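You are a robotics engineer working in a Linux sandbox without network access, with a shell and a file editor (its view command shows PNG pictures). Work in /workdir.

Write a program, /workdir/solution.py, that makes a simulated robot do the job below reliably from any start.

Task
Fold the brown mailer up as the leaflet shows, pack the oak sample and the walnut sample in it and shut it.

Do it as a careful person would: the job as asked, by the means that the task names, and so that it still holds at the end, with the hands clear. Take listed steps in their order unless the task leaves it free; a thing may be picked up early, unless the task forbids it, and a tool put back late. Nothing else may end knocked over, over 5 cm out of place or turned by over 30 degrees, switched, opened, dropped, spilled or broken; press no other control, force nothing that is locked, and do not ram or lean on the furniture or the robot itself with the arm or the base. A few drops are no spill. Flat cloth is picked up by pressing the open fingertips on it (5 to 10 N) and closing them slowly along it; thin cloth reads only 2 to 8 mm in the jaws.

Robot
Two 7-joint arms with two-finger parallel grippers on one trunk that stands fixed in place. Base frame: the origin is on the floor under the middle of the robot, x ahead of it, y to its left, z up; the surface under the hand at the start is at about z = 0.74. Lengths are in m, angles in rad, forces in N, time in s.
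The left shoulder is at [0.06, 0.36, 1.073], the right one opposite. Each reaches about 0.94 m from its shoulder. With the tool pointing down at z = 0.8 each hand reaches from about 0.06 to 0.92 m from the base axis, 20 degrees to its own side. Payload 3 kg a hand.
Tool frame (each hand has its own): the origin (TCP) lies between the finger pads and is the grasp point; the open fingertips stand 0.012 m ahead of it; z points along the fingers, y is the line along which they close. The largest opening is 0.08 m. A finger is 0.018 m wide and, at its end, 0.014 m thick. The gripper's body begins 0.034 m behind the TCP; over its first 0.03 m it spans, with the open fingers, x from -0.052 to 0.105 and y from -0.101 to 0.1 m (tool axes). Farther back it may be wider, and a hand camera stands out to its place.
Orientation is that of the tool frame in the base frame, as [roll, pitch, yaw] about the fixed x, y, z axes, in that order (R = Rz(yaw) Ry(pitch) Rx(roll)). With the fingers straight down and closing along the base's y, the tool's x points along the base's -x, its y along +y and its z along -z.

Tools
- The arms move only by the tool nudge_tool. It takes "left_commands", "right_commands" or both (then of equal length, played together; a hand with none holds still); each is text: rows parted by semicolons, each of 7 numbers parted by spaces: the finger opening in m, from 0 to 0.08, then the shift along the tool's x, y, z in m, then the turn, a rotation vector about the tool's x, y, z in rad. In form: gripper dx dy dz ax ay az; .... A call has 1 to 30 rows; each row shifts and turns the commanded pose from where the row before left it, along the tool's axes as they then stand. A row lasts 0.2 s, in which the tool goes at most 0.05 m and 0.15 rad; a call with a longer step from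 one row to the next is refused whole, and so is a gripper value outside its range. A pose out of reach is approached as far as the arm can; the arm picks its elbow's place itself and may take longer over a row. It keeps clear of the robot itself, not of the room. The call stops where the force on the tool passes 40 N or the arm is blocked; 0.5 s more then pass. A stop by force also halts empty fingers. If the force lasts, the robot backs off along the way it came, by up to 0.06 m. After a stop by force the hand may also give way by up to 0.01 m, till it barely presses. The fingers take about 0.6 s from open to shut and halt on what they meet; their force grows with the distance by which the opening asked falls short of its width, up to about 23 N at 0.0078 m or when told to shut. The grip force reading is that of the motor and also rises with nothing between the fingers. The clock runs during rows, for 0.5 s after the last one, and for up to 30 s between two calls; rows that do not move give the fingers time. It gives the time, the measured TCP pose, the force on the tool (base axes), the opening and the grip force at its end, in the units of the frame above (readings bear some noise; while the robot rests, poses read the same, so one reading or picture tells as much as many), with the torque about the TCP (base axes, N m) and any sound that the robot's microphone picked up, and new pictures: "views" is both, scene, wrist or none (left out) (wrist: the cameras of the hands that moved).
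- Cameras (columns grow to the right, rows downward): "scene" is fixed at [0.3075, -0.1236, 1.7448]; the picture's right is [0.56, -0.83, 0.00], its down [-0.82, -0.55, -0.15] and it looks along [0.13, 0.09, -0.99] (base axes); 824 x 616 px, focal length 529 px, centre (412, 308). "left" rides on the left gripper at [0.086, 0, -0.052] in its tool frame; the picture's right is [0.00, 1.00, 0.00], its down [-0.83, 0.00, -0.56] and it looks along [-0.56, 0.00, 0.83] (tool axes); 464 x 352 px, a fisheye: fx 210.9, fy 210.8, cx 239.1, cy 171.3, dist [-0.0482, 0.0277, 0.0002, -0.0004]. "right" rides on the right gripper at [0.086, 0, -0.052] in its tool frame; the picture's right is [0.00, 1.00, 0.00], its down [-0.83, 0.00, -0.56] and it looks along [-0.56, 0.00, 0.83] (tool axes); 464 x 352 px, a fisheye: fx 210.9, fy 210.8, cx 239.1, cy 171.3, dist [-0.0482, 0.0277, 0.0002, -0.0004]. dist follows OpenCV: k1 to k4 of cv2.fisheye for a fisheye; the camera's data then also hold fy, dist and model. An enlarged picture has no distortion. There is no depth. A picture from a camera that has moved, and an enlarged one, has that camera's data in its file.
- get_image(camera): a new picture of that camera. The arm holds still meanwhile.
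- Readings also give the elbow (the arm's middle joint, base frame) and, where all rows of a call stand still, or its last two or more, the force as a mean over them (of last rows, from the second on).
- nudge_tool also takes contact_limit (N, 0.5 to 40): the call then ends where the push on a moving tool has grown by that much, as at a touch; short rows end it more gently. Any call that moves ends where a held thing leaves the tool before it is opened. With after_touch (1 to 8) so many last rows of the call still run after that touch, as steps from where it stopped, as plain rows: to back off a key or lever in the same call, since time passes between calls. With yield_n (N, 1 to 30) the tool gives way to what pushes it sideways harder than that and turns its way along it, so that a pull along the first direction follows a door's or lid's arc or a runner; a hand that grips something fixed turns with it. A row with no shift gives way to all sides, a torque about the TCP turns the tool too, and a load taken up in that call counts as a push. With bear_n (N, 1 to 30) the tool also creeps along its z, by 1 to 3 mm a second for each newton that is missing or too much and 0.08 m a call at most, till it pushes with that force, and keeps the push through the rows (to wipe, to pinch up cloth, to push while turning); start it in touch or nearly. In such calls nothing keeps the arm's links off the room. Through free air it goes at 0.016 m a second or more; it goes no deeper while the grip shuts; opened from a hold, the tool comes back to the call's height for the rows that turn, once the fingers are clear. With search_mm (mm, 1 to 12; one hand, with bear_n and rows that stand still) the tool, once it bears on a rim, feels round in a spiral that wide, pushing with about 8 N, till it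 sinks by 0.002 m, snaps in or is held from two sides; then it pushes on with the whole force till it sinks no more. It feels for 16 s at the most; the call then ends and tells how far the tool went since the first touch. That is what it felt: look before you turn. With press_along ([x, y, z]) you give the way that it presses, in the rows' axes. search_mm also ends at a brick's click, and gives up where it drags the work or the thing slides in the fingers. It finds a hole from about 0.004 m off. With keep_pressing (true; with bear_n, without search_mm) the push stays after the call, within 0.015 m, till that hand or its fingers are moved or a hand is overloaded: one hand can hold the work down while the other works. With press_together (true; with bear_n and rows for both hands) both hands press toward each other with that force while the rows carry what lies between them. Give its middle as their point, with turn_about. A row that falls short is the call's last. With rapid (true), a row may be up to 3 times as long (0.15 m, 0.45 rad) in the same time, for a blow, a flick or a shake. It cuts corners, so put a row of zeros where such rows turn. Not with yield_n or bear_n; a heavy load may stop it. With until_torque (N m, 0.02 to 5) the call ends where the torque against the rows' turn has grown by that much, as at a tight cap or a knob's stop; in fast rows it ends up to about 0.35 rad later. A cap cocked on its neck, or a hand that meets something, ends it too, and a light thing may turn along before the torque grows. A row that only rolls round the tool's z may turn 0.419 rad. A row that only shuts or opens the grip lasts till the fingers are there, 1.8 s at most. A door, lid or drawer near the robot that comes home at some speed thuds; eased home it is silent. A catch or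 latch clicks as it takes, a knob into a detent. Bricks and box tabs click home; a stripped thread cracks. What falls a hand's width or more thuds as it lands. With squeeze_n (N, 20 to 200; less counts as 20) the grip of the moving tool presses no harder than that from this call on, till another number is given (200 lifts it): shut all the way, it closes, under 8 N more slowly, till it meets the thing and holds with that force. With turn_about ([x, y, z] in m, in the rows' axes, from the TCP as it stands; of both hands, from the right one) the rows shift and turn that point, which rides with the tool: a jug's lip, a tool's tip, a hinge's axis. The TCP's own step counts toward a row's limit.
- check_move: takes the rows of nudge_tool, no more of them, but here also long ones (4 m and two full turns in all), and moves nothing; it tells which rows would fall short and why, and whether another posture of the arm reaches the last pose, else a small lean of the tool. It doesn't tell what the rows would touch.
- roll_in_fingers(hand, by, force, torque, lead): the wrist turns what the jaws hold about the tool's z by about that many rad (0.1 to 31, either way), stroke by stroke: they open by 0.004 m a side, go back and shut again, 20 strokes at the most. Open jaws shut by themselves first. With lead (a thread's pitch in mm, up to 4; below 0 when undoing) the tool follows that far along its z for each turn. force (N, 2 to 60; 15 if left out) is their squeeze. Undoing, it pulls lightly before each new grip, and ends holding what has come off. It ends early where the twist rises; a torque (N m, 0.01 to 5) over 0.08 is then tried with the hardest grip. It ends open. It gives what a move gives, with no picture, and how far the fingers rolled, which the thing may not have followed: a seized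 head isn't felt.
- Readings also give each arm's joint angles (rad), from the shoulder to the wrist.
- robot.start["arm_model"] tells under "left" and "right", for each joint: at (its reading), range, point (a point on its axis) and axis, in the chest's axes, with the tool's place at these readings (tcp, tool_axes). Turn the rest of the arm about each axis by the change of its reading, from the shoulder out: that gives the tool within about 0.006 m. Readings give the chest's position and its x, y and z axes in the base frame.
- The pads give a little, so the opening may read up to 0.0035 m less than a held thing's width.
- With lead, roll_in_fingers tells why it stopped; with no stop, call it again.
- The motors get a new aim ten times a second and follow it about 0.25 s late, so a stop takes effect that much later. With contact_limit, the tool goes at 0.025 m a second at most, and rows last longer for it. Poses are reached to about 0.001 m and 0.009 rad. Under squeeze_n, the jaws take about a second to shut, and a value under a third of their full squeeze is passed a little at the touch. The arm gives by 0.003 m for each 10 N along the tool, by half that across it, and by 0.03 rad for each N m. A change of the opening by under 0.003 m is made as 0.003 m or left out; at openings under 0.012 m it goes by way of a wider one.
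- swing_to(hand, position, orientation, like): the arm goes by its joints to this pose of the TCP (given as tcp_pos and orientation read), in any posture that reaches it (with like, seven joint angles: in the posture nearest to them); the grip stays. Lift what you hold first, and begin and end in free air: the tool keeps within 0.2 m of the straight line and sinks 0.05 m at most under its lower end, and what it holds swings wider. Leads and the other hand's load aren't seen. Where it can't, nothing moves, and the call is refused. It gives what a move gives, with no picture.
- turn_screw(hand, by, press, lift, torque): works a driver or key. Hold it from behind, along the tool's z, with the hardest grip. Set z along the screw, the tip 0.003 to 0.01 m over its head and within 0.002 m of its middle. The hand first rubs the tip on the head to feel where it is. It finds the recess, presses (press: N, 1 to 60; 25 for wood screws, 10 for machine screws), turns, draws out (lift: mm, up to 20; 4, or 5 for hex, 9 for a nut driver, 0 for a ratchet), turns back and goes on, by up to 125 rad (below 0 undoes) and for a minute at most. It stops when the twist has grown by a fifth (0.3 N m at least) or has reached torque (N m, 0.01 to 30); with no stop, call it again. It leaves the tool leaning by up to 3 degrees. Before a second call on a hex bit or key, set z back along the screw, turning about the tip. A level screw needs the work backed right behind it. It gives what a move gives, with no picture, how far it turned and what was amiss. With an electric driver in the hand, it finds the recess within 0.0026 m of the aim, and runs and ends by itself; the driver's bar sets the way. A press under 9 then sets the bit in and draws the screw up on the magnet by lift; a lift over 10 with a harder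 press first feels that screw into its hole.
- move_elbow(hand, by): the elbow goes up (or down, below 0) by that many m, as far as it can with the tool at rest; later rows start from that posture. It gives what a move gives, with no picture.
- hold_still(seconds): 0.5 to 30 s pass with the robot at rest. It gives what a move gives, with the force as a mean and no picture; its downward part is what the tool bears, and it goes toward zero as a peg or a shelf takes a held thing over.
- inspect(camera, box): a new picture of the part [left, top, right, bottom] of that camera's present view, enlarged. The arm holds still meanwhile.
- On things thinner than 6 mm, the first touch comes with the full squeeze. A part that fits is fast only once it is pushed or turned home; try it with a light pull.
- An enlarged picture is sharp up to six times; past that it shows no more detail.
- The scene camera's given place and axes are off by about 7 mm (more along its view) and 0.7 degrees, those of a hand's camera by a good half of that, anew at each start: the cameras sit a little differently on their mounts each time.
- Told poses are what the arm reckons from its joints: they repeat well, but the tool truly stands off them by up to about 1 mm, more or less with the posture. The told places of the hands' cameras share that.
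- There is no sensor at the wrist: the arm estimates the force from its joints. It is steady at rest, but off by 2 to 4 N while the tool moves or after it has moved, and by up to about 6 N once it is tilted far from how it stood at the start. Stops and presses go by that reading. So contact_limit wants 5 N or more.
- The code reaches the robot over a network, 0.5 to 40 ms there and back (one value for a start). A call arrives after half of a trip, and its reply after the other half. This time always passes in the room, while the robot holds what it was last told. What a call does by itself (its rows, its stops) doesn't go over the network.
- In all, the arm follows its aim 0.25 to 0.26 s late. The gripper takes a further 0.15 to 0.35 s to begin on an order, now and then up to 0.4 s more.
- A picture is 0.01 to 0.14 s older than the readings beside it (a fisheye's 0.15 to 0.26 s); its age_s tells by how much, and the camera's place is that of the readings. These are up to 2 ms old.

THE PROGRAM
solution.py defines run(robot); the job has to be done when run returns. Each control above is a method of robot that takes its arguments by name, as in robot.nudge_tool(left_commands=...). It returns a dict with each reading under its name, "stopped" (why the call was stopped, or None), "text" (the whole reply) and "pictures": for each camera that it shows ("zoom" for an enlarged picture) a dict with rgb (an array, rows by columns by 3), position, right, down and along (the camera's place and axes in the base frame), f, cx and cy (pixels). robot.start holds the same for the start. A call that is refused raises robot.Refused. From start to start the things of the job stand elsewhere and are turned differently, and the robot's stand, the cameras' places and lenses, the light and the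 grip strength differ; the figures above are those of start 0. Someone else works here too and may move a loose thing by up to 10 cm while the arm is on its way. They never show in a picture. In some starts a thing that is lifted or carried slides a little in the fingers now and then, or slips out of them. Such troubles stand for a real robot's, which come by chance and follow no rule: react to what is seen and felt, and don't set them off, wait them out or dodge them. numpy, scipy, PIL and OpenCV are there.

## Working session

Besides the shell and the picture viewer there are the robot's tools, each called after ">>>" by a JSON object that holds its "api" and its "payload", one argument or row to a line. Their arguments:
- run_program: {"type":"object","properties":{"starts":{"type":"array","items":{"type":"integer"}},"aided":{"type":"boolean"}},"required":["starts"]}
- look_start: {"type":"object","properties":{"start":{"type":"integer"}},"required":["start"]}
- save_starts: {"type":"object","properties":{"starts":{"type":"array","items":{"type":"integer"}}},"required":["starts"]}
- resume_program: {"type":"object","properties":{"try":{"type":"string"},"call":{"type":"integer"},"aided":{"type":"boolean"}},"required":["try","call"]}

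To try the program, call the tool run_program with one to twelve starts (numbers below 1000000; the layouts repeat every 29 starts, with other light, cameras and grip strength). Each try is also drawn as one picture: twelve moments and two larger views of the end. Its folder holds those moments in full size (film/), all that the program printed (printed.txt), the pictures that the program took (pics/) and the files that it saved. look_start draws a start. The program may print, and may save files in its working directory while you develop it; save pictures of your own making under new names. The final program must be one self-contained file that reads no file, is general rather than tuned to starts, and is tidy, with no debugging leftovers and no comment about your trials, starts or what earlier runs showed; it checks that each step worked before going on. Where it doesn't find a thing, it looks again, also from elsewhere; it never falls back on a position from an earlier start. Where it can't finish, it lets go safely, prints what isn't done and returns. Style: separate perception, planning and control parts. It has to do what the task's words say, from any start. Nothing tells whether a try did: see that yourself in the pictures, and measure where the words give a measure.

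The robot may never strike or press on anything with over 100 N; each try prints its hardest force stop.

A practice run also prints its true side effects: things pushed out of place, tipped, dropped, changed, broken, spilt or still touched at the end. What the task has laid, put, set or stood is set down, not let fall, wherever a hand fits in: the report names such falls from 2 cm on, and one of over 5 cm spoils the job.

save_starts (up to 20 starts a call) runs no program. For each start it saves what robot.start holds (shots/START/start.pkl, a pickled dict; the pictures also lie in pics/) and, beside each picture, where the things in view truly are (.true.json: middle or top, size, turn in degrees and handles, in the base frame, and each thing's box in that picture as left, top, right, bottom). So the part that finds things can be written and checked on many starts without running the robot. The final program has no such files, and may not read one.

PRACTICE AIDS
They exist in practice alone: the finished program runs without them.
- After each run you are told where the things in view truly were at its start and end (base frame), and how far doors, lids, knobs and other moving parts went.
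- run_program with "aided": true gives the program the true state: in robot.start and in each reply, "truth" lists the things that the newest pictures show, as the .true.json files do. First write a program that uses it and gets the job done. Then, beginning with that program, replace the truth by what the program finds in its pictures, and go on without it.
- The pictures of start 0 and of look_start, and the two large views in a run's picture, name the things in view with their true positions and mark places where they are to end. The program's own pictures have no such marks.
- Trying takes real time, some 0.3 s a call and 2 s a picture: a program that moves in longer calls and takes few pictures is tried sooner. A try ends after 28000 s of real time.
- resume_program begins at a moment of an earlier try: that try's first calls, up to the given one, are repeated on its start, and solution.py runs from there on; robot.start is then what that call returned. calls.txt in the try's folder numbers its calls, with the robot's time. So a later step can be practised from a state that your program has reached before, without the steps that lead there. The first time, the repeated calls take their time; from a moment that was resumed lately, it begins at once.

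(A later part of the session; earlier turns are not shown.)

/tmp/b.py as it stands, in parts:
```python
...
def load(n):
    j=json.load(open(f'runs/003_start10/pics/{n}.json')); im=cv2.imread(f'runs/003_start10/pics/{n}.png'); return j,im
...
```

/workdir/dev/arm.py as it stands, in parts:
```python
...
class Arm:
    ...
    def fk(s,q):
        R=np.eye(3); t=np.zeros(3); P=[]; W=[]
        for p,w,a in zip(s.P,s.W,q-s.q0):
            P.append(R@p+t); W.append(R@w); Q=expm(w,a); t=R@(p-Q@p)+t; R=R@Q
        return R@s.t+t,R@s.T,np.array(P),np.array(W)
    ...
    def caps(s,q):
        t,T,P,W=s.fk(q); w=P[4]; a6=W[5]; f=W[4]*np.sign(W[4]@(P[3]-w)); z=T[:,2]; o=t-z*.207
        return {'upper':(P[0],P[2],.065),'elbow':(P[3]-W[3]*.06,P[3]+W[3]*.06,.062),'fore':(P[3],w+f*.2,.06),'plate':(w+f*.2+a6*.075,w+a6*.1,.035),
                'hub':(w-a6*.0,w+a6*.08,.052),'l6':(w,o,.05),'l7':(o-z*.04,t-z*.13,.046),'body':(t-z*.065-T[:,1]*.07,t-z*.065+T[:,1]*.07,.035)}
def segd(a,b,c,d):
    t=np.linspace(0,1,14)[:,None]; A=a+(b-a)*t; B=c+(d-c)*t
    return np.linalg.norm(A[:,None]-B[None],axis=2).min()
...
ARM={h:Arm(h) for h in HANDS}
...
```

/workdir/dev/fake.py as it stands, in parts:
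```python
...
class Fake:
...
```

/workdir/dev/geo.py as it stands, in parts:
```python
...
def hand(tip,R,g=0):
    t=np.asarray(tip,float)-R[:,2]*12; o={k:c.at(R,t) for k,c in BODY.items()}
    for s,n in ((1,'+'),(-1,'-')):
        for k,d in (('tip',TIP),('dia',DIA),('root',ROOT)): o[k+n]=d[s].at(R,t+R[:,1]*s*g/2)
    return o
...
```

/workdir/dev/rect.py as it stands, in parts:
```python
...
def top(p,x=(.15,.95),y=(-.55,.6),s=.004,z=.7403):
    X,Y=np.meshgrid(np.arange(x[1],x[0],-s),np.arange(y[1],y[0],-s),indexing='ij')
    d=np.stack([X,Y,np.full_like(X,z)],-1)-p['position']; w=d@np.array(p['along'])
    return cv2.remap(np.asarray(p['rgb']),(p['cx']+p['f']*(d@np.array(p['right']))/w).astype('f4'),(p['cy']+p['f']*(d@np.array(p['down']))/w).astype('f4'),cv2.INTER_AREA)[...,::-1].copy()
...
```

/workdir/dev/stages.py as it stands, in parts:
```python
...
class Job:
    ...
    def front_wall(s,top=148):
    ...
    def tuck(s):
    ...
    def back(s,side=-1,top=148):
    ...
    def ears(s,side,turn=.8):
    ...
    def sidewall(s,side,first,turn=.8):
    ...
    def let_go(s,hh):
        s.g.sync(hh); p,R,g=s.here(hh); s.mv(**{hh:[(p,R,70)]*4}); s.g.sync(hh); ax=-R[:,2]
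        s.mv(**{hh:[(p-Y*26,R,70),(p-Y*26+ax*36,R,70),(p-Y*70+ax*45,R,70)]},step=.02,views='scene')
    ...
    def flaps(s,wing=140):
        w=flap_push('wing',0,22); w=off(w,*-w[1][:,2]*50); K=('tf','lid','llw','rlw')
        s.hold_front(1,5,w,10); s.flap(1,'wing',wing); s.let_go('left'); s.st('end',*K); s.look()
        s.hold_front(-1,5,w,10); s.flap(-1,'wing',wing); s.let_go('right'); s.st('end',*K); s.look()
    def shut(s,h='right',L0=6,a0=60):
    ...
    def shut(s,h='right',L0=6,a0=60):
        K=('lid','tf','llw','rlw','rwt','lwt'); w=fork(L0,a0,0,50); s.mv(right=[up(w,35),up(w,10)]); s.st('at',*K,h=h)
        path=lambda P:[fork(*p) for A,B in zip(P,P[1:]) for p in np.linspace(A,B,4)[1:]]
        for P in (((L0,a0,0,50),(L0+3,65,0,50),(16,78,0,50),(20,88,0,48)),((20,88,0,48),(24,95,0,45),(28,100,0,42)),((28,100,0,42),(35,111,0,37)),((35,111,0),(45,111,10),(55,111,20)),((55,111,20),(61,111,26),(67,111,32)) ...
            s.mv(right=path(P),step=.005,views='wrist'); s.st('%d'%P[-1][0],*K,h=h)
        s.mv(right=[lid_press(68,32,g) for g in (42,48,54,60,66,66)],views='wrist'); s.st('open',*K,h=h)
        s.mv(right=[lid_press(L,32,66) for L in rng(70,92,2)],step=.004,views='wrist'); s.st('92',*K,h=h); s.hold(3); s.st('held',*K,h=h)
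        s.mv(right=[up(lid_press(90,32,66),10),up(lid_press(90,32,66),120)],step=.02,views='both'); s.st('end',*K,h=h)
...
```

>>> {"api": "resume_program", "payload": {
  "try": "076_start0",
  "call": 192,
  "aided": true
}}

```text
start 0: the program ran to its end; ended at 561 s after 24 calls; force stops 0; side effects: none; picture: runs/081_start0/film.png
truly, at the start (base frame, m): brown mailer middle [0.397, 0.05, 0.741], turned -93.0 degrees; oak sample middle [0.394, -0.258, 0.748], turned 83.0 degrees; brown mailer inside top [0.401, 0.05, 0.743], turned -93.0 degrees; walnut sample middle [0.621, -0.184, 0.748], turned -27.0 degrees; brown mailer left lid wing middle [0.576, 0.144, 0.741], turned to 0.0 degrees (shut 90.0, open 0.0); brown mailer left back ear middle [0.49, 0.159, 0.741], turned to 0.0 degrees (shut 90.0, open 0.0); brown mailer lid middle [0.569, 0.039, 0.741], turned to -0.0 degrees (shut 90.0, open 0.0); brown mailer back wall middle [0.484, 0.045, 0.741], turned to -0.0 degrees (shut 90.0, open 0.0); brown mailer tuck flap middle [0.651, 0.034, 0.741], turned to -0.0 degrees (shut 90.0, open 0.0); brown mailer left outer wall middle [0.405, 0.174, 0.741], turned to -0.0 degrees (shut 90.0, open 0.0); brown mailer left wall top middle [0.407, 0.207, 0.741], turned to 0.0 degrees (shut 90.0, open 0.0); brown mailer left inner wall middle [0.409, 0.241, 0.741], turned to 0.0 degrees (shut 90.0, open 0.0); end bracket middle [0.525, -0.438, 0.757], turned 5.0 degrees; brown mailer right lid wing middle [0.564, -0.065, 0.741], turned to 0.0 degrees (shut 90.0, open 0.0); brown mailer right back ear middle [0.476, -0.07, 0.741], turned to 0.0 degrees (shut 90.0, open 0.0); brown mailer left front ear middle [0.319, 0.17, 0.741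], turned to -0.0 degrees (shut 90.0, open 0.0)
truly, at the end (base frame, m): brown mailer lid middle [0.528, 0.102, 0.8], turned to 91.3 degrees (shut 90.0, open 0.0); brown mailer left wall top middle [0.528, 0.192, 0.803], turned to 81.0 degrees (shut 90.0, open 0.0); brown mailer front wall middle [0.47, 0.102, 0.772], turned to 89.3 degrees (shut 90.0, open 0.0); brown mailer tuck flap middle [0.473, 0.102, 0.771], turned to 88.3 degrees (shut 90.0, open 0.0); brown mailer right wall top middle [0.526, 0.011, 0.803], turned to 80.4 degrees (shut 90.0, open 0.0); brown mailer left inner wall middle [0.528, 0.188, 0.774], turned to 98.2 degrees (shut 90.0, open 0.0); brown mailer left outer wall middle [0.528, 0.195, 0.772], turned to 89.6 degrees (shut 90.0, open 0.0); brown mailer right lid wing middle [0.527, 0.019, 0.778], turned to 89.0 degrees (shut 90.0, open 0.0); brown mailer back wall middle [0.583, 0.101, 0.772], turned to 91.1 degrees (shut 90.0, open 0.0); brown mailer right inner wall middle [0.526, 0.015, 0.774], turned to 98.8 degrees (shut 90.0, open 0.0); brown mailer right outer wall middle [0.526, 0.008, 0.772], turned to 89.6 degrees (shut 90.0, open 0.0); knurled screw middle [0.718, 0.443, 0.764], turned 90.0 degrees; screw stand middle [0.718, 0.473, 0.753], turned -90.0 degrees; red sanding drum middle [0.543, 0.443, 0.75], turned 90.0 degrees; green polishing drum middle [0.628, 0.483, 0.749], turned 90.0 degrees; knurled screw middle [0.718, 0.503, 0.764], turned 90.0 degrees
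truly, parts that move: brown mailer left lid wing turns from 90 (shut) to 0 (open) degrees: 0 at the start, 0 to 89.5 on the way, 89.5 at the end; brown mailer left back ear turns from 90 (shut) to 0 (open) degrees: 0 at the start, 0 to 0 on the way, 0 at the end; brown mailer lid turns from 90 (shut) to 0 (open) degrees: -0 at the start, -0 to 91.3 on the way, 91.3 at the end; brown mailer back wall turns from 90 (shut) to 0 (open) degrees: -0 at the start, -0 to 91.3 on the way, 91.1 at the end; brown mailer tuck flap turns from 90 (shut) to 0 (open) degrees: -0 at the start, -0 to 114.9 on the way, 88.3 at the end; brown mailer left outer wall turns from 90 (shut) to 0 (open) degrees: -0 at the start, -0 to 89.6 on the way, 89.6 at the end; brown mailer left wall top turns from 90 (shut) to 0 (open) degrees: 0 at the start, 0 to 81 on the way, 81 at the end; brown mailer left inner wall turns from 90 (shut) to 0 (open) degrees: 0 at the start, 0 to 98.2 on the way, 98.2 at the end
at t515 l[-40 107 49] F[1 3 0] r[-15 33 225] F[ 3 -4 6] lid=9 tf=0 llw=90 rlw=89 bw=89 @[0 0] -0/0
top t523 r[-16 -18 141] F[ 0 -4 3] lid=17 tf=115 llw=90 rlw=89 bw=89 @[0 2] 1/0
rel t531 l[-40 107 48] F[0 3 0] r[-15 -24 199] F[ 1 -1 -1] lid=13 tf=67 llw=90 rlw=89 bw=90 @[0 2] 1/0
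over t532 r[-15 28 185] F[0 0 2] lid=13 tf=67 llw=90 rlw=89 bw=90 @[0 2] 1/0
20/88 t534 r[-15 13 158] F[ 1 -2 2] lid=19 tf=86 llw=90 rlw=89 bw=90 @[0 2] 1/0
27/100 t535 r[-15 3 144] F[-1 -3 4] lid=25 tf=98 llw=90 rlw=89 bw=90 @[0 2] 1/0
left the tool, row 5
35/115 t538 r[-15 -5 129] F[ 0 -2 5] lid=34 tf=111 llw=90 rlw=89 bw=91 @[0 3] -0/0
45/115 t539 r[-15 -15 116] F[ 1 -1 4] lid=44 tf=113 llw=90 rlw=89 bw=91 @[0 3] -0/0
55/115 t540 r[-15 -23 102] F[ 1 -3 3] lid=54 tf=113 llw=90 rlw=89 bw=91 @[0 3] -0/0
68/115 t542 r[-15 -30 83] F[ 1 -3 2] lid=67 tf=111 llw=90 rlw=89 bw=91 @[0 4] 1/0
open t544 r[-15 -44 74] F[1 1 4] lid=67 tf=104 llw=90 rlw=89 bw=91 @[1 0] 1/0
93 t547 r[-15 -49 42] F[ 2 -2 4] lid=91 tf=88 llw=90 rlw=89 bw=91 @[ 0 -1] 1/0
end t555 l[-140 145 149] F[ 1 1 -2] r[-14 -50 195] F[ 2 -2 0] lid=91 tf=88 llw=? rlw=89 bw=91
later t561 r[-15 -50 195] F[ 1 -2 0] lid=91 tf=88 llw=? rlw=89 bw=91
```

```bash
cd /workdir; cat dev/lay.py dev/rect.py; python - <<'E'
import json,pickle,numpy as np
for s in list(range(31))+[32,41]:
    T=json.load(open(f'shots/{s}/pics/000_scene.true.json')); T=T.get('things',T) if isinstance(T,dict) else T
    D={a['name']:a for a in T}
    for c in ('left','right'):
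        t=json.load(open(f'shots/{s}/pics/000_{c}.true.json')); t=t.get('things',t) if isinstance(t,dict) else t
        D.update({a['name']:a for a in t})
    S=pickle.load(open(f'shots/{s}/start.pkl','rb'))
    f=lambda k:(np.round(D[k]['centre'],4).tolist(),D[k]['yaw']) if k in D else None
    print(s,f('brown mailer'),f('oak sample'),f('walnut sample'),np.round(S['chest position'],3).tolist(),np.round(S['pictures']['scene']['position'],2).tolist(),round(S['pictures']['scene']['f']))
print(S.keys()); print({k:(v if k!='rgb' else v.shape) for k,v in S['pictures']['left'].items()}); print(sorted(D))
E
```

```text
import json,glob,sys,pickle
sys.path.insert(0,'dev')
from lib import *
for s in range(29):
    T={}
    for c in ('scene','left','right'):
        t=json.load(open(f'shots/{s}/pics/000_{c}.true.json'))
        if isinstance(t,dict): t=t.get('things',t)
        for a in t: T[a['name']]=a
    m=T['brown mailer']
    o=lambda k:(np.round(T[k]['centre'][:2],2),round(T[k]['yaw'])) if k in T else None
    print(s,m['centre'][:2],m['yaw'],o('oak sample'),o('walnut sample'),[ (k,np.round(T[k].get('centre',T[k].get('top'))[:2],2),T[k].get('yaw')) for k in T if 'leaf' in k])
import pickle,sys,cv2,numpy as np
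def top(p,x=(.15,.95),y=(-.55,.6),s=.004,z=.7403):
    X,Y=np.meshgrid(np.arange(x[1],x[0],-s),np.arange(y[1],y[0],-s),indexing='ij')
    d=np.stack([X,Y,np.full_like(X,z)],-1)-p['position']; w=d@np.array(p['along'])
    return cv2.remap(np.asarray(p['rgb']),(p['cx']+p['f']*(d@np.array(p['right']))/w).astype('f4'),(p['cy']+p['f']*(d@np.array(p['down']))/w).astype('f4'),cv2.INTER_AREA)[...,::-1].copy()
if __name__=='__main__':
    o=[]
    for k in range(30):
        im=top(pickle.load(open(f'shots/{k}/start.pkl','rb'))['pictures']['scene'])
        for x in (.3,.5,.7,.8): im[int((.95-x)/.004),::4]=(0,255,255)
        for y in (-.2,0,.2,.4): im[::4,int((.6-y)/.004)]=(0,255,255)
        cv2.putText(im,str(k),(3,18),0,.6,(0,0,255),2); o.append(im)
    cv2.imwrite('/tmp/m.png',np.vstack([np.hstack(o[i:i+5]) for i in range(0,30,5)]))
0 ([0.397, 0.05, 0.741], -93.0) ([0.394, -0.258, 0.748], 83.0) ([0.621, -0.184, 0.748], -27.0) [0.0, -0.0, 1.073] [0.31, -0.12, 1.74] 529
1 ([0.459, 0.042, 0.741], -97.0) ([0.474, -0.322, 0.748], 7.0) ([0.594, -0.222, 0.748], -96.0) [0.0, -0.0, 1.073] [0.31, -0.23, 1.71] 540
2 ([0.44, 0.146, 0.741], -113.0) ([0.383, -0.144, 0.748], -51.0) ([0.632, -0.129, 0.748], 123.0) [-0.0, -0.0, 1.073] [0.3, 0.07, 1.76] 633
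3 ([0.575, 0.148, 0.741], -173.0) ([0.776, -0.162, 0.748], 53.0) ([0.799, 0.01, 0.748], 55.0) [0.0, 0.0, 1.073] [0.54, -0.01, 1.8] 682
4 ([0.438, 0.207, 0.741], -100.0) ([0.367, -0.238, 0.748], 33.0) ([0.626, -0.066, 0.748], -103.0) [-0.0, -0.0, 1.073] [0.1, 0.16, 1.74] 726
5 ([0.5, 0.191, 0.741], -91.0) ([0.518, -0.194, 0.748], -164.0) ([0.715, -0.066, 0.748], 160.0) [-0.0, 0.0, 1.073] [0.26, -0.03, 1.71] 571
6 ([0.532, 0.086, 0.741], -64.0) ([0.425, -0.201, 0.748], -39.0) ([0.717, -0.251, 0.748], 143.0) [0.0, -0.0, 1.073] [0.24, -0.1, 1.75] 605
7 ([0.451, 0.134, 0.741], -9.0) ([0.402, -0.104, 0.748], 33.0) ([0.722, -0.066, 0.748], 156.0) [-0.0, 0.0, 1.073] [0.32, -0.05, 1.74] 506
8 ([0.462, 0.221, 0.741], -7.0) ([0.429, -0.012, 0.748], 146.0) ([0.481, -0.163, 0.748], -159.0) [0.0, 0.0, 1.073] [0.04, -0.06, 2.01] 846
9 ([0.515, 0.089, 0.741], -135.0) ([0.399, -0.235, 0.748], 75.0) ([0.525, -0.225, 0.748], -5.0) [0.0, -0.0, 1.073] [0.22, -0.2, 1.7] 543
10 ([0.418, 0.173, 0.741], -87.0) ([0.544, -0.087, 0.748], -79.0) ([0.442, -0.185, 0.748], 109.0) [-0.0, -0.0, 1.073] [0.01, 0.06, 2.02] 846
11 ([0.595, 0.181, 0.741], 25.0) ([0.459, -0.056, 0.748], -164.0) ([0.655, -0.041, 0.748], -11.0) [0.0, -0.0, 1.073] [0.18, -0.07, 2.02] 828
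12 ([0.504, 0.187, 0.741], 122.0) ([0.373, -0.138, 0.748], -80.0) ([0.61, -0.195, 0.748], 18.0) [-0.0, -0.0, 1.073] [0.23, 0.03, 1.76] 692
13 ([0.418, 0.098, 0.741], -102.0) ([0.418, -0.187, 0.748], -9.0) ([0.632, -0.148, 0.748], -121.0) [-0.0, -0.0, 1.073] [0.29, -0.17, 1.76] 576
14 ([0.436, 0.095, 0.741], -50.0) ([0.383, -0.239, 0.748], 177.0) ([0.598, -0.225, 0.748], -90.0) [-0.0, 0.0, 1.073] [0.11, 0.01, 1.69] 772
15 ([0.388, 0.165, 0.741], -82.0) ([0.39, -0.14, 0.748], -173.0) ([0.553, -0.064, 0.748], 14.0) [0.0, 0.0, 1.073] [0.28, -0.16, 1.68] 674
16 ([0.546, 0.172, 0.741], 41.0) ([0.364, -0.208, 0.748], 153.0) ([0.506, -0.146, 0.748], -177.0) [0.0, 0.0, 1.073] [0.34, 0.11, 1.8] 679
17 ([0.44, 0.095, 0.741], -25.0) ([0.319, -0.216, 0.748], -35.0) ([0.461, -0.228, 0.748], 96.0) [0.0, 0.0, 1.073] [0.17, -0.19, 1.73] 530
18 ([0.413, 0.091, 0.741], -121.0) ([0.421, -0.269, 0.748], -90.0) ([0.674, -0.27, 0.748], 26.0) [-0.0, -0.0, 1.073] [0.14, -0.6, 1.47] 834
19 ([0.452, 0.1, 0.741], -26.0) ([0.4, -0.085, 0.748], 172.0) ([0.363, -0.205, 0.748], 136.0) [0.0, -0.0, 1.073] [0.13, -0.1, 1.72] 535
20 ([0.525, 0.232, 0.741], -93.0) ([0.421, -0.16, 0.748], 110.0) ([0.618, -0.053, 0.748], 91.0) [0.0, 0.0, 1.073] [0.33, -0.1, 1.75] 521
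21 ([0.447, 0.134, 0.741], -69.0) ([0.455, -0.156, 0.748], -106.0) ([0.726, -0.013, 0.748], 176.0) [-0.0, 0.0, 1.073] [0.3, -0.04, 1.76] 534
22 ([0.394, 0.08, 0.741], -69.0) ([0.363, -0.188, 0.748], 91.0) ([0.572, -0.227, 0.748], 92.0) [0.0, -0.0, 1.073] [0.27, -0.23, 1.72] 615
23 ([0.44, 0.195, 0.741], 156.0) ([0.489, -0.159, 0.748], 49.0) ([0.667, -0.083, 0.748], 80.0) [-0.0, -0.0, 1.073] [0.26, 0.03, 1.7] 684
24 ([0.431, 0.191, 0.741], -89.0) ([0.421, -0.183, 0.748], -78.0) ([0.555, -0.085, 0.748], 36.0) [-0.0, -0.0, 1.073] [0.34, -0.1, 1.73] 598
25 ([0.343, 0.092, 0.741], -98.0) ([0.347, -0.199, 0.748], -169.0) ([0.481, -0.196, 0.748], 137.0) [-0.0, 0.0, 1.073] [0.0, 0.11, 2.04] 846
26 ([0.403, 0.164, 0.741], -102.0) ([0.389, -0.181, 0.748], 69.0) ([0.571, -0.081, 0.748], 158.0) [-0.0, -0.0, 1.073] [0.17, 0.01, 1.69] 624
27 ([0.437, 0.245, 0.741], -61.0) ([0.388, -0.192, 0.748], -150.0) ([0.453, -0.084, 0.748], -170.0) [0.0, 0.0, 1.073] [0.25, -0.16, 1.74] 542
28 ([0.389, 0.046, 0.741], -94.0) ([0.554, -0.238, 0.748], 164.0) ([0.504, -0.154, 0.748], 174.0) [-0.0, 0.0, 1.073] [0.23, -0.07, 1.69] 659
29 ([0.397, 0.05, 0.741], -93.0) ([0.394, -0.258, 0.748], 83.0) ([0.621, -0.184, 0.748], -27.0) [0.0, -0.0, 1.073] [0.38, -0.15, 1.76] 581
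30 ([0.459, 0.042, 0.741], -97.0) ([0.474, -0.322, 0.748], 7.0) ([0.594, -0.222, 0.748], -96.0) [0.0, -0.0, 1.073] [0.19, -0.01, 1.71] 701
32 ([0.575, 0.148, 0.741], -173.0) ([0.776, -0.162, 0.748], 53.0) ([0.799, 0.01, 0.748], 55.0) [-0.0, 0.0, 1.073] [0.58, -0.21, 1.76] 513
41 ([0.504, 0.187, 0.741], 122.0) ([0.373, -0.138, 0.748], -80.0) ([0.61, -0.195, 0.748], 18.0) [-0.0, 0.0, 1.073] [0.16, 0.09, 1.74] 833
dict_keys(['stopped', 'text', 'time', 'left_tcp_pos', 'left_orientation', 'left_force', 'left_ft_torque', 'left_gripper_width', 'left_finger_force', 'left_joint angles', 'left_elbow', 'right_tcp_pos', 'right_orientation', 'right_force', 'right_ft_torque', 'right_gripper_width', 'right_finger_force', 'right_joint angles', 'right_elbow', 'chest position', 'chest axes', 'pictures', 'arm_model'])
{'position': array([0.5054, 0.3696, 1.1118]), 'right': array([2.e-04, 1.e+00, 3.e-04]), 'down': array([ 8.269e-01, -3.000e-04,  5.625e-01]), 'along': array([ 5.625e-01,  1.000e-04, -8.269e-01]), 'f': 210.9, 'cx': 239.1, 'cy': 171.3, 'fy': 210.8, 'dist': array([-0.0482,  0.0277,  0.0002, -0.0004]), 'model': 'fisheye', 'age_s': 0.221, 'rgb': (352, 464, 3)}
['brown mailer', 'brown mailer front wall', 'brown mailer inside', 'brown mailer left back ear', 'brown mailer left inner wall', 'brown mailer left lid wing', 'brown mailer left outer wall', 'brown mailer left wall top', 'brown mailer right front ear', 'brown mailer right outer wall', 'brown mailer right wall top', 'end bracket', 'knurled screw', 'oak sample', 'red sanding drum', 'walnut sample']
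```

```bash
cd /workdir; python - <<'E'
import sys; sys.path.insert(0,'dev')
from rect import *
o=[]
for k in list(range(16))+[17,19,23,25]:
    im=top(pickle.load(open(f'shots/{k}/start.pkl','rb'))['pictures']['scene'],x=(.1,1.05),y=(-.6,.7),s=.0033)
    for x in (.3,.5,.7,.9): im[int((1.05-x)/.0033),::5]=(0,255,255)
    for y in (-.4,-.2,0,.2,.4): im[::5,int((.7-y)/.0033)]=(0,255,255)
    cv2.putText(im,str(k),(3,18),0,.6,(0,0,255),2); o.append(im)
cv2.imwrite('/tmp/m.png',np.vstack([np.hstack(o[i:i+4]) for i in range(0,20,4)]))
E
```

```text
(no output)
```

View /tmp/m.png

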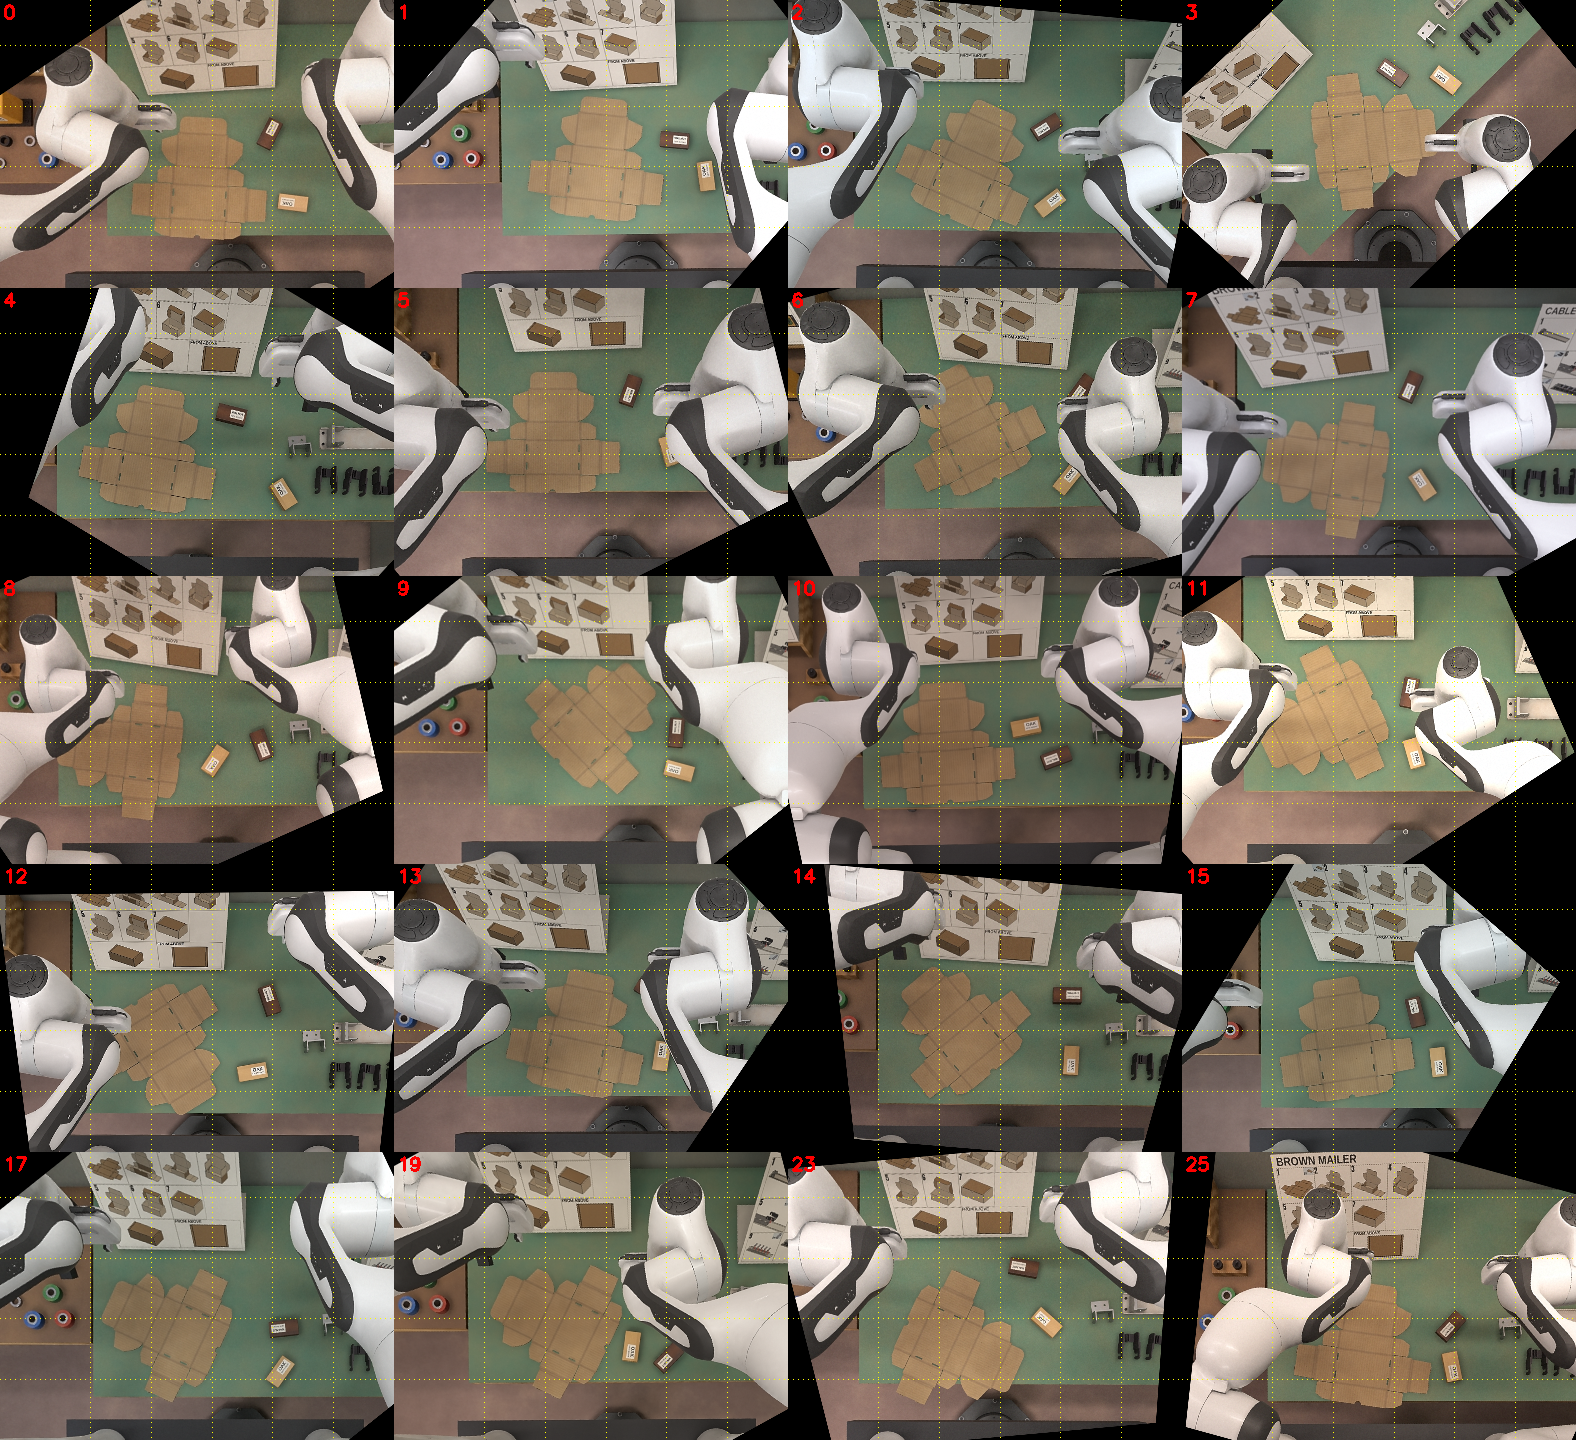

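```bash
cd /workdir; cat > /tmp/c.py <<'E'
import sys,json,pickle; sys.path.insert(0,'dev')
from lib import *
def proj(p,P):
    d=(P-p['position'])@np.c_[p['right'],p['down'],p['along']]
    if p.get('model')=='fisheye':
        r=np.hypot(d[:,0],d[:,1]); t=np.arctan2(r,d[:,2]); k=p['dist']; td=t*(1+k[0]*t**2+k[1]*t**4+k[2]*t**6+k[3]*t**8)
        return np.c_[p['cx']+p['f']*td*d[:,0]/r,p['cy']+p['fy']*td*d[:,1]/r]
    return np.c_[p['cx']+p['f']*d[:,0]/d[:,2],p['cy']+p['f']*d[:,1]/d[:,2]]
ims=[]
for s in list(range(31))+[32,41]:
    S=pickle.load(open(f'shots/{s}/start.pkl','rb'))
    for c in ('left',):
        p=S['pictures'][c]; a=cv2.GaussianBlur(p['rgb'].astype('f4'),(0,0),1)+4
        rg=np.log(a[...,0]/a[...,1]); bg=np.log(a[...,2]/a[...,1])
        w=(slice(322,340),slice(190,290))
        ok=(a.sum(2)>60)
        H=np.histogram2d(bg[ok],rg[ok],bins=(110,110),range=((-.8,.3),(-.45,.65)))[0]
        im=cv2.applyColorMap(np.clip(np.log1p(H)*35,0,255).astype('u1'),cv2.COLORMAP_INFERNO)
        im=cv2.resize(im,(198,198)); cv2.line(im,(81,0),(81,198),(0,255,0)); cv2.line(im,(0,144),(198,144),(0,255,0))
        cv2.circle(im,(int((np.median(rg[w])+.45)*180),int((np.median(bg[w])+.8)*180)),4,(255,255,0))
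        cv2.putText(im,str(s),(3,18),0,.6,(255,255,255),1)
        ims.append(np.vstack([im,cv2.resize(p['rgb'][...,::-1],(198,150),interpolation=cv2.INTER_AREA)]))
cv2.imwrite('/tmp/m.png',np.vstack([np.hstack(ims[i:i+8]) for i in range(0,32,8)]))
E
python /tmp/c.py
```

```text
(no output)
```

View /tmp/m.png

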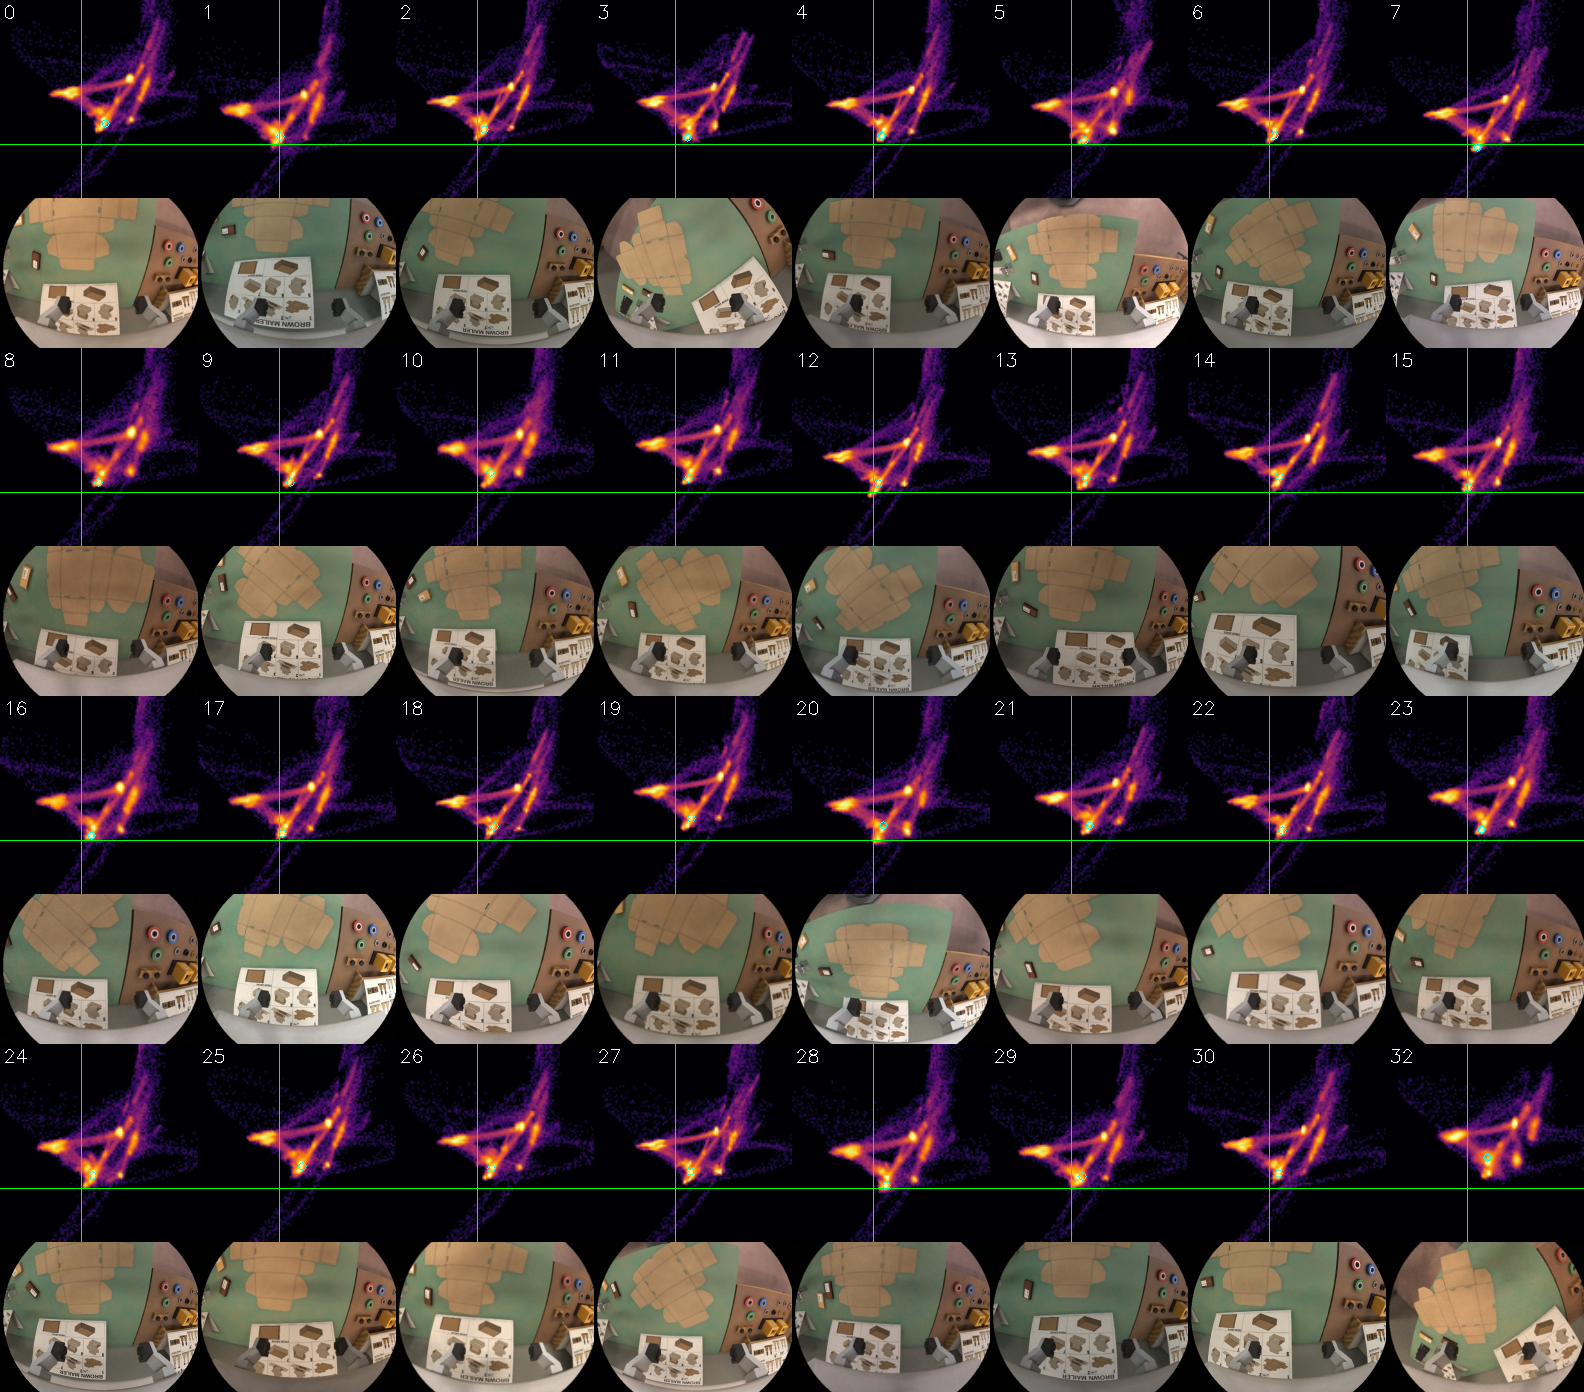

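```bash
cd /workdir; cat > /tmp/foot.py <<'E'
import sys; sys.path.insert(0,'/workdir/dev')
from fake import *
import fake,stages,geo
stages.Job.need=lambda s,ok,t:None
stages.Job.seat=lambda s,side:s.let_go(('left','right')[side<0])
from collections import defaultdict
ST={'front':lambda j:j.front_wall(),'tuck':lambda j:j.tuck(),'back':lambda j:j.back(-1),'ears':lambda j:(j.ears(1),j.ears(-1)),'side':lambda j:(j.sidewall(1,True),j.sidewall(-1,False)),'flaps':lambda j:j.flaps(153),'shut':lambda j:j.shut()}
def run(name,c,yaw,rec=None):
    f=Fake(); f.B=Box(c,yaw); j=stages.Job(f,f.B); j.look=lambda:None; j.A=defaultdict(lambda:90); j.quiet={'x'}
    if rec is not None:
        ch=f.check
        def check():
            ch()
            for h in HANDS:
                p,R=ARM[h].fk(f.q[h])[:2]; H=geo.hand(f.B.loc(p+R[:,2]*.012),f.B.R.T@R,f.g[h]*1e3)
                for k,cv in H.items():
                    if k!='l6': rec.append(cv.v)
                for k,(a,b,r) in ARM[h].caps(f.q[h]).items():
                    if k in('hub','plate','l6'):
                        for e in (a,b): rec.append(f.B.loc(e)+r*1e3*np.array([[0,.8,-.6],[0,0,-1],[1,0,0],[-1,0,0]]))
        f.check=check
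    import io,contextlib
    with contextlib.redirect_stdout(io.StringIO()): ST[name](j)
    return f
if __name__=='__main__':
    import matplotlib; 
E
cat > /tmp/f1.py <<'E'
import sys; sys.path.insert(0,'/tmp'); exec(open('/tmp/foot.py').read().split("if __name__")[0])
for n in ST:
    rec=[]; f=run(n,(.42,.1) if n in('front','tuck','back') else (.52,.1),-90,rec); P=np.vstack(rec)
    print(n,'t=%.0f'%f.t,f.worst['gap'],f.worst['lim'])
    for z in (24,45):
        Q=P[P[:,2]<z]
        if len(Q): print('   z<%d u %d..%d v %d..%d'%(z,Q[:,0].min(),Q[:,0].max(),Q[:,1].min(),Q[:,1].max()),' |u|>240: v',(lambda q:(q.min().round(),q.max().round()) if len(q) else '')(Q[abs(Q[:,0])>240][:,1]))
    r=P[:,1]-P[:,2]*np.tan(np.radians(30)); print('   leaflet room',r.max().round(),P[r.argmax()].round())
E
python /tmp/f1.py
```

```text
front t=43 (20, 'body', 'body', 12) (0.56, 'r4', 15)
   z<24 u -126..75 v -162..89  |u|>240: v 
   z<45 u -126..75 v -181..114  |u|>240: v 
   leaflet room 124.0 [-25. 202. 134.]
tuck t=24 (44, 'body', 'body', 4) (0.8, 'l4', 1)
   z<24 u -46..167 v 125..315  |u|>240: v 
   z<45 u -46..191 v 68..317  |u|>240: v 
   leaflet room 348.0 [-46. 389.  72.]
back t=59 (91, 'body', 'body', 18) (0.27, 'l4', 12)
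   z<24 u -9..282 v -49..301  |u|>240: v (np.float64(-22.0), np.float64(22.0))
   z<45 u -21..306 v -101..374  |u|>240: v (np.float64(-22.0), np.float64(22.0))
   leaflet room 354.0 [-21. 375.  36.]
ears t=85 (86, 'body', 'body', 7) (0.36, 'l4', 22)
   z<24 u -279..279 v -91..49  |u|>240: v (np.float64(-22.0), np.float64(22.0))
   z<45 u -303..303 v -104..101  |u|>240: v (np.float64(-105.0), np.float64(61.0))
   leaflet room 104.0 [196. 139.  62.]
side t=95 (6, 'body', 'body', 18) (0.15, 'l4', 23)
   z<24 u -347..347 v -23..18  |u|>240: v (np.float64(-23.0), np.float64(19.0))
   z<45 u -347..347 v -132..18  |u|>240: v (np.float64(-23.0), np.float64(19.0))
   leaflet room 22.0 [192.  50.  49.]
flaps t=74 (76, 'body', 'body', 11) (0.28, 'l4', 16)
   z<45 u -13..13 v -119..-8  |u|>240: v 
   leaflet room 112.0 [-176.  188.  133.]
shut t=55 (70, 'body', 'body', 14) (0.7, 'l2', 4)
   z<24 u -135..-5 v -89..164  |u|>240: v 
   z<45 u -173..6 v -160..215  |u|>240: v 
   leaflet room 198.0 [-147.  225.   46.]
```

```bash
cd /workdir; cat > /tmp/f2.py <<'E'
import sys,os; os.environ['OMP_NUM_THREADS']=os.environ['OPENBLAS_NUM_THREADS']='1'
exec(open('/tmp/foot.py').read().split("if __name__")[0])
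import arm
def gap2(C,D):
    o=[]
    for i,a in C.items():
        for j,b in D.items():
            if 'hub' in(i,j) or 'fore' in (i,j) or 'l6' in (i,j) or 'plate' in (i,j): o.append((round(1e3*(segd(*a[:2],*b[:2])-a[2]-b[2])),i,j))
    return min(o)
fake.gap=gap2
def job(a):
    names,c,yaw=a; W=[run(n,c,yaw).worst for n in names]
    l=min((w['lim'][0],w['lim'][1],n[0]) for w,n in zip(W,names)); g=min((w['gap'][0],n[0]) for w,n in zip(W,names)); e=max(w['err'][0] for w in W)
    return '%4.2f%s%s/%3d%s%s'%(*l,*g,'!' if e>1 else ' ')
from multiprocessing import Pool
with Pool(2) as p:
  for names,xs in ((('front','tuck','back'),(.34,.40,.48,.58)),(('ears','side','flaps','shut'),(.47,.53,.60))):
    for yaw in (-105,-90,-70):
        print(names,yaw,'cols cy 0,.1,.2,.27')
        for x in xs: print('  ',x,*p.map(job,[(names,(x,y),yaw) for y in (0,.1,.2,.27)]),flush=True)
E
time python /tmp/f2.py
```

```text
('front', 'tuck', 'back') -105 cols cy 0,.1,.2,.27
   0.34 0.00r4b/ 72t! 0.02r6b/ 57f  0.00l4b/ 13f! 0.00l4b/-10f!
   0.4 0.03r4b/ 67t  0.16r6b/ 57f  0.03l4b/ 16f  0.00l4b/ -7f!
   0.48 0.00l2b/ 10b! 0.34r6b/ 51f! 0.24l4b/ 13f  0.18l4b/-12f 
   0.58 0.00l2b/ 34f! 0.00l2b/ 29f! 0.00l2b/ -6f! 0.03r4t/-31f!
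('front', 'tuck', 'back') -90 cols cy 0,.1,.2,.27
   0.34 0.01r4b/ 63t  0.11l4b/ 72t  0.00l4b/ 38f! 0.00l4b/ 10f!
   0.4 0.17r4b/ 72t  0.23l4b/ 72t  0.05l4b/ 49f  0.00l4b/ 20f!
   0.48 0.00l2b/ 43b! 0.42l4b/ 72t  0.25l4b/ 58f  0.18l4b/ 29f 
   0.58 0.00l2b/ 63t! 0.00l2t/ 43t! 0.00l2b/ 55f! 0.00l2b/ 26f!
('front', 'tuck', 'back') -70 cols cy 0,.1,.2,.27
   0.34 0.00r6f/ 57t! 0.09r6f/ 72t  0.00l4b/ 67f! 0.00l4b/ 38f!
   0.4 0.00r6f/ -6b! 0.13r6f/ 72t  0.10l4b/ 72t  0.01l4b/ 59f 
   0.48 0.00r6f/ 60t! 0.20r6f/ 72t  0.15r4t/ 64t! 0.20r2t/ 81t!
   0.58 0.00l2b/  6b! 0.00l2b/-19b! 0.00l2b/-25b! 0.00l2b/-10b!
('ears', 'side', 'flaps', 'shut') -105 cols cy 0,.1,.2,.27
   0.47 0.00r1s/ 64s! 0.05r6f/ 40s  0.00r6f/ 64s! 0.00r6f/ 64s!
   0.53 0.25r4e/ 64s  0.20r6f/ 64s  0.11r6f/ 64s  0.00r1s/ 61s!
   0.6 0.27r2f/ 44s! 0.23r2f/ 45s! 0.00r2s/  1s! 0.00r1s/ 57s!
('ears', 'side', 'flaps', 'shut') -90 cols cy 0,.1,.2,.27
   0.47 0.17l4s/ 64s  0.13l4s/ 64s  0.00l6e/ 64s! 0.03l4f/ 55s!
   0.53 0.32l4s/ 44e! 0.18l4s/ 44s  0.00r2s/  6s! 0.00r1s/ 43s!
   0.6 0.38l2f/ 64s  0.32r2f/ 64s  0.00r2s/ 70s! 0.00r1s/ 68s!
('ears', 'side', 'flaps', 'shut') -70 cols cy 0,.1,.2,.27
   0.47 0.00l1s/-21s! 0.00l6e/ 30e! 0.00l4s/ 35s! 0.00l4s/-17s!
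   0.53 0.18l4s/ 64s  0.11l4s/ 64s  0.00r2s/ 25s! 0.00r1s/ 12s!
   0.6 0.19r6s/ 64e  0.00r2s/-14s! 0.00r2s/ 38s! 0.00r2s/ 67s!
real	1m12.736s
user	2m17.100s
sys	0m0.109s
```

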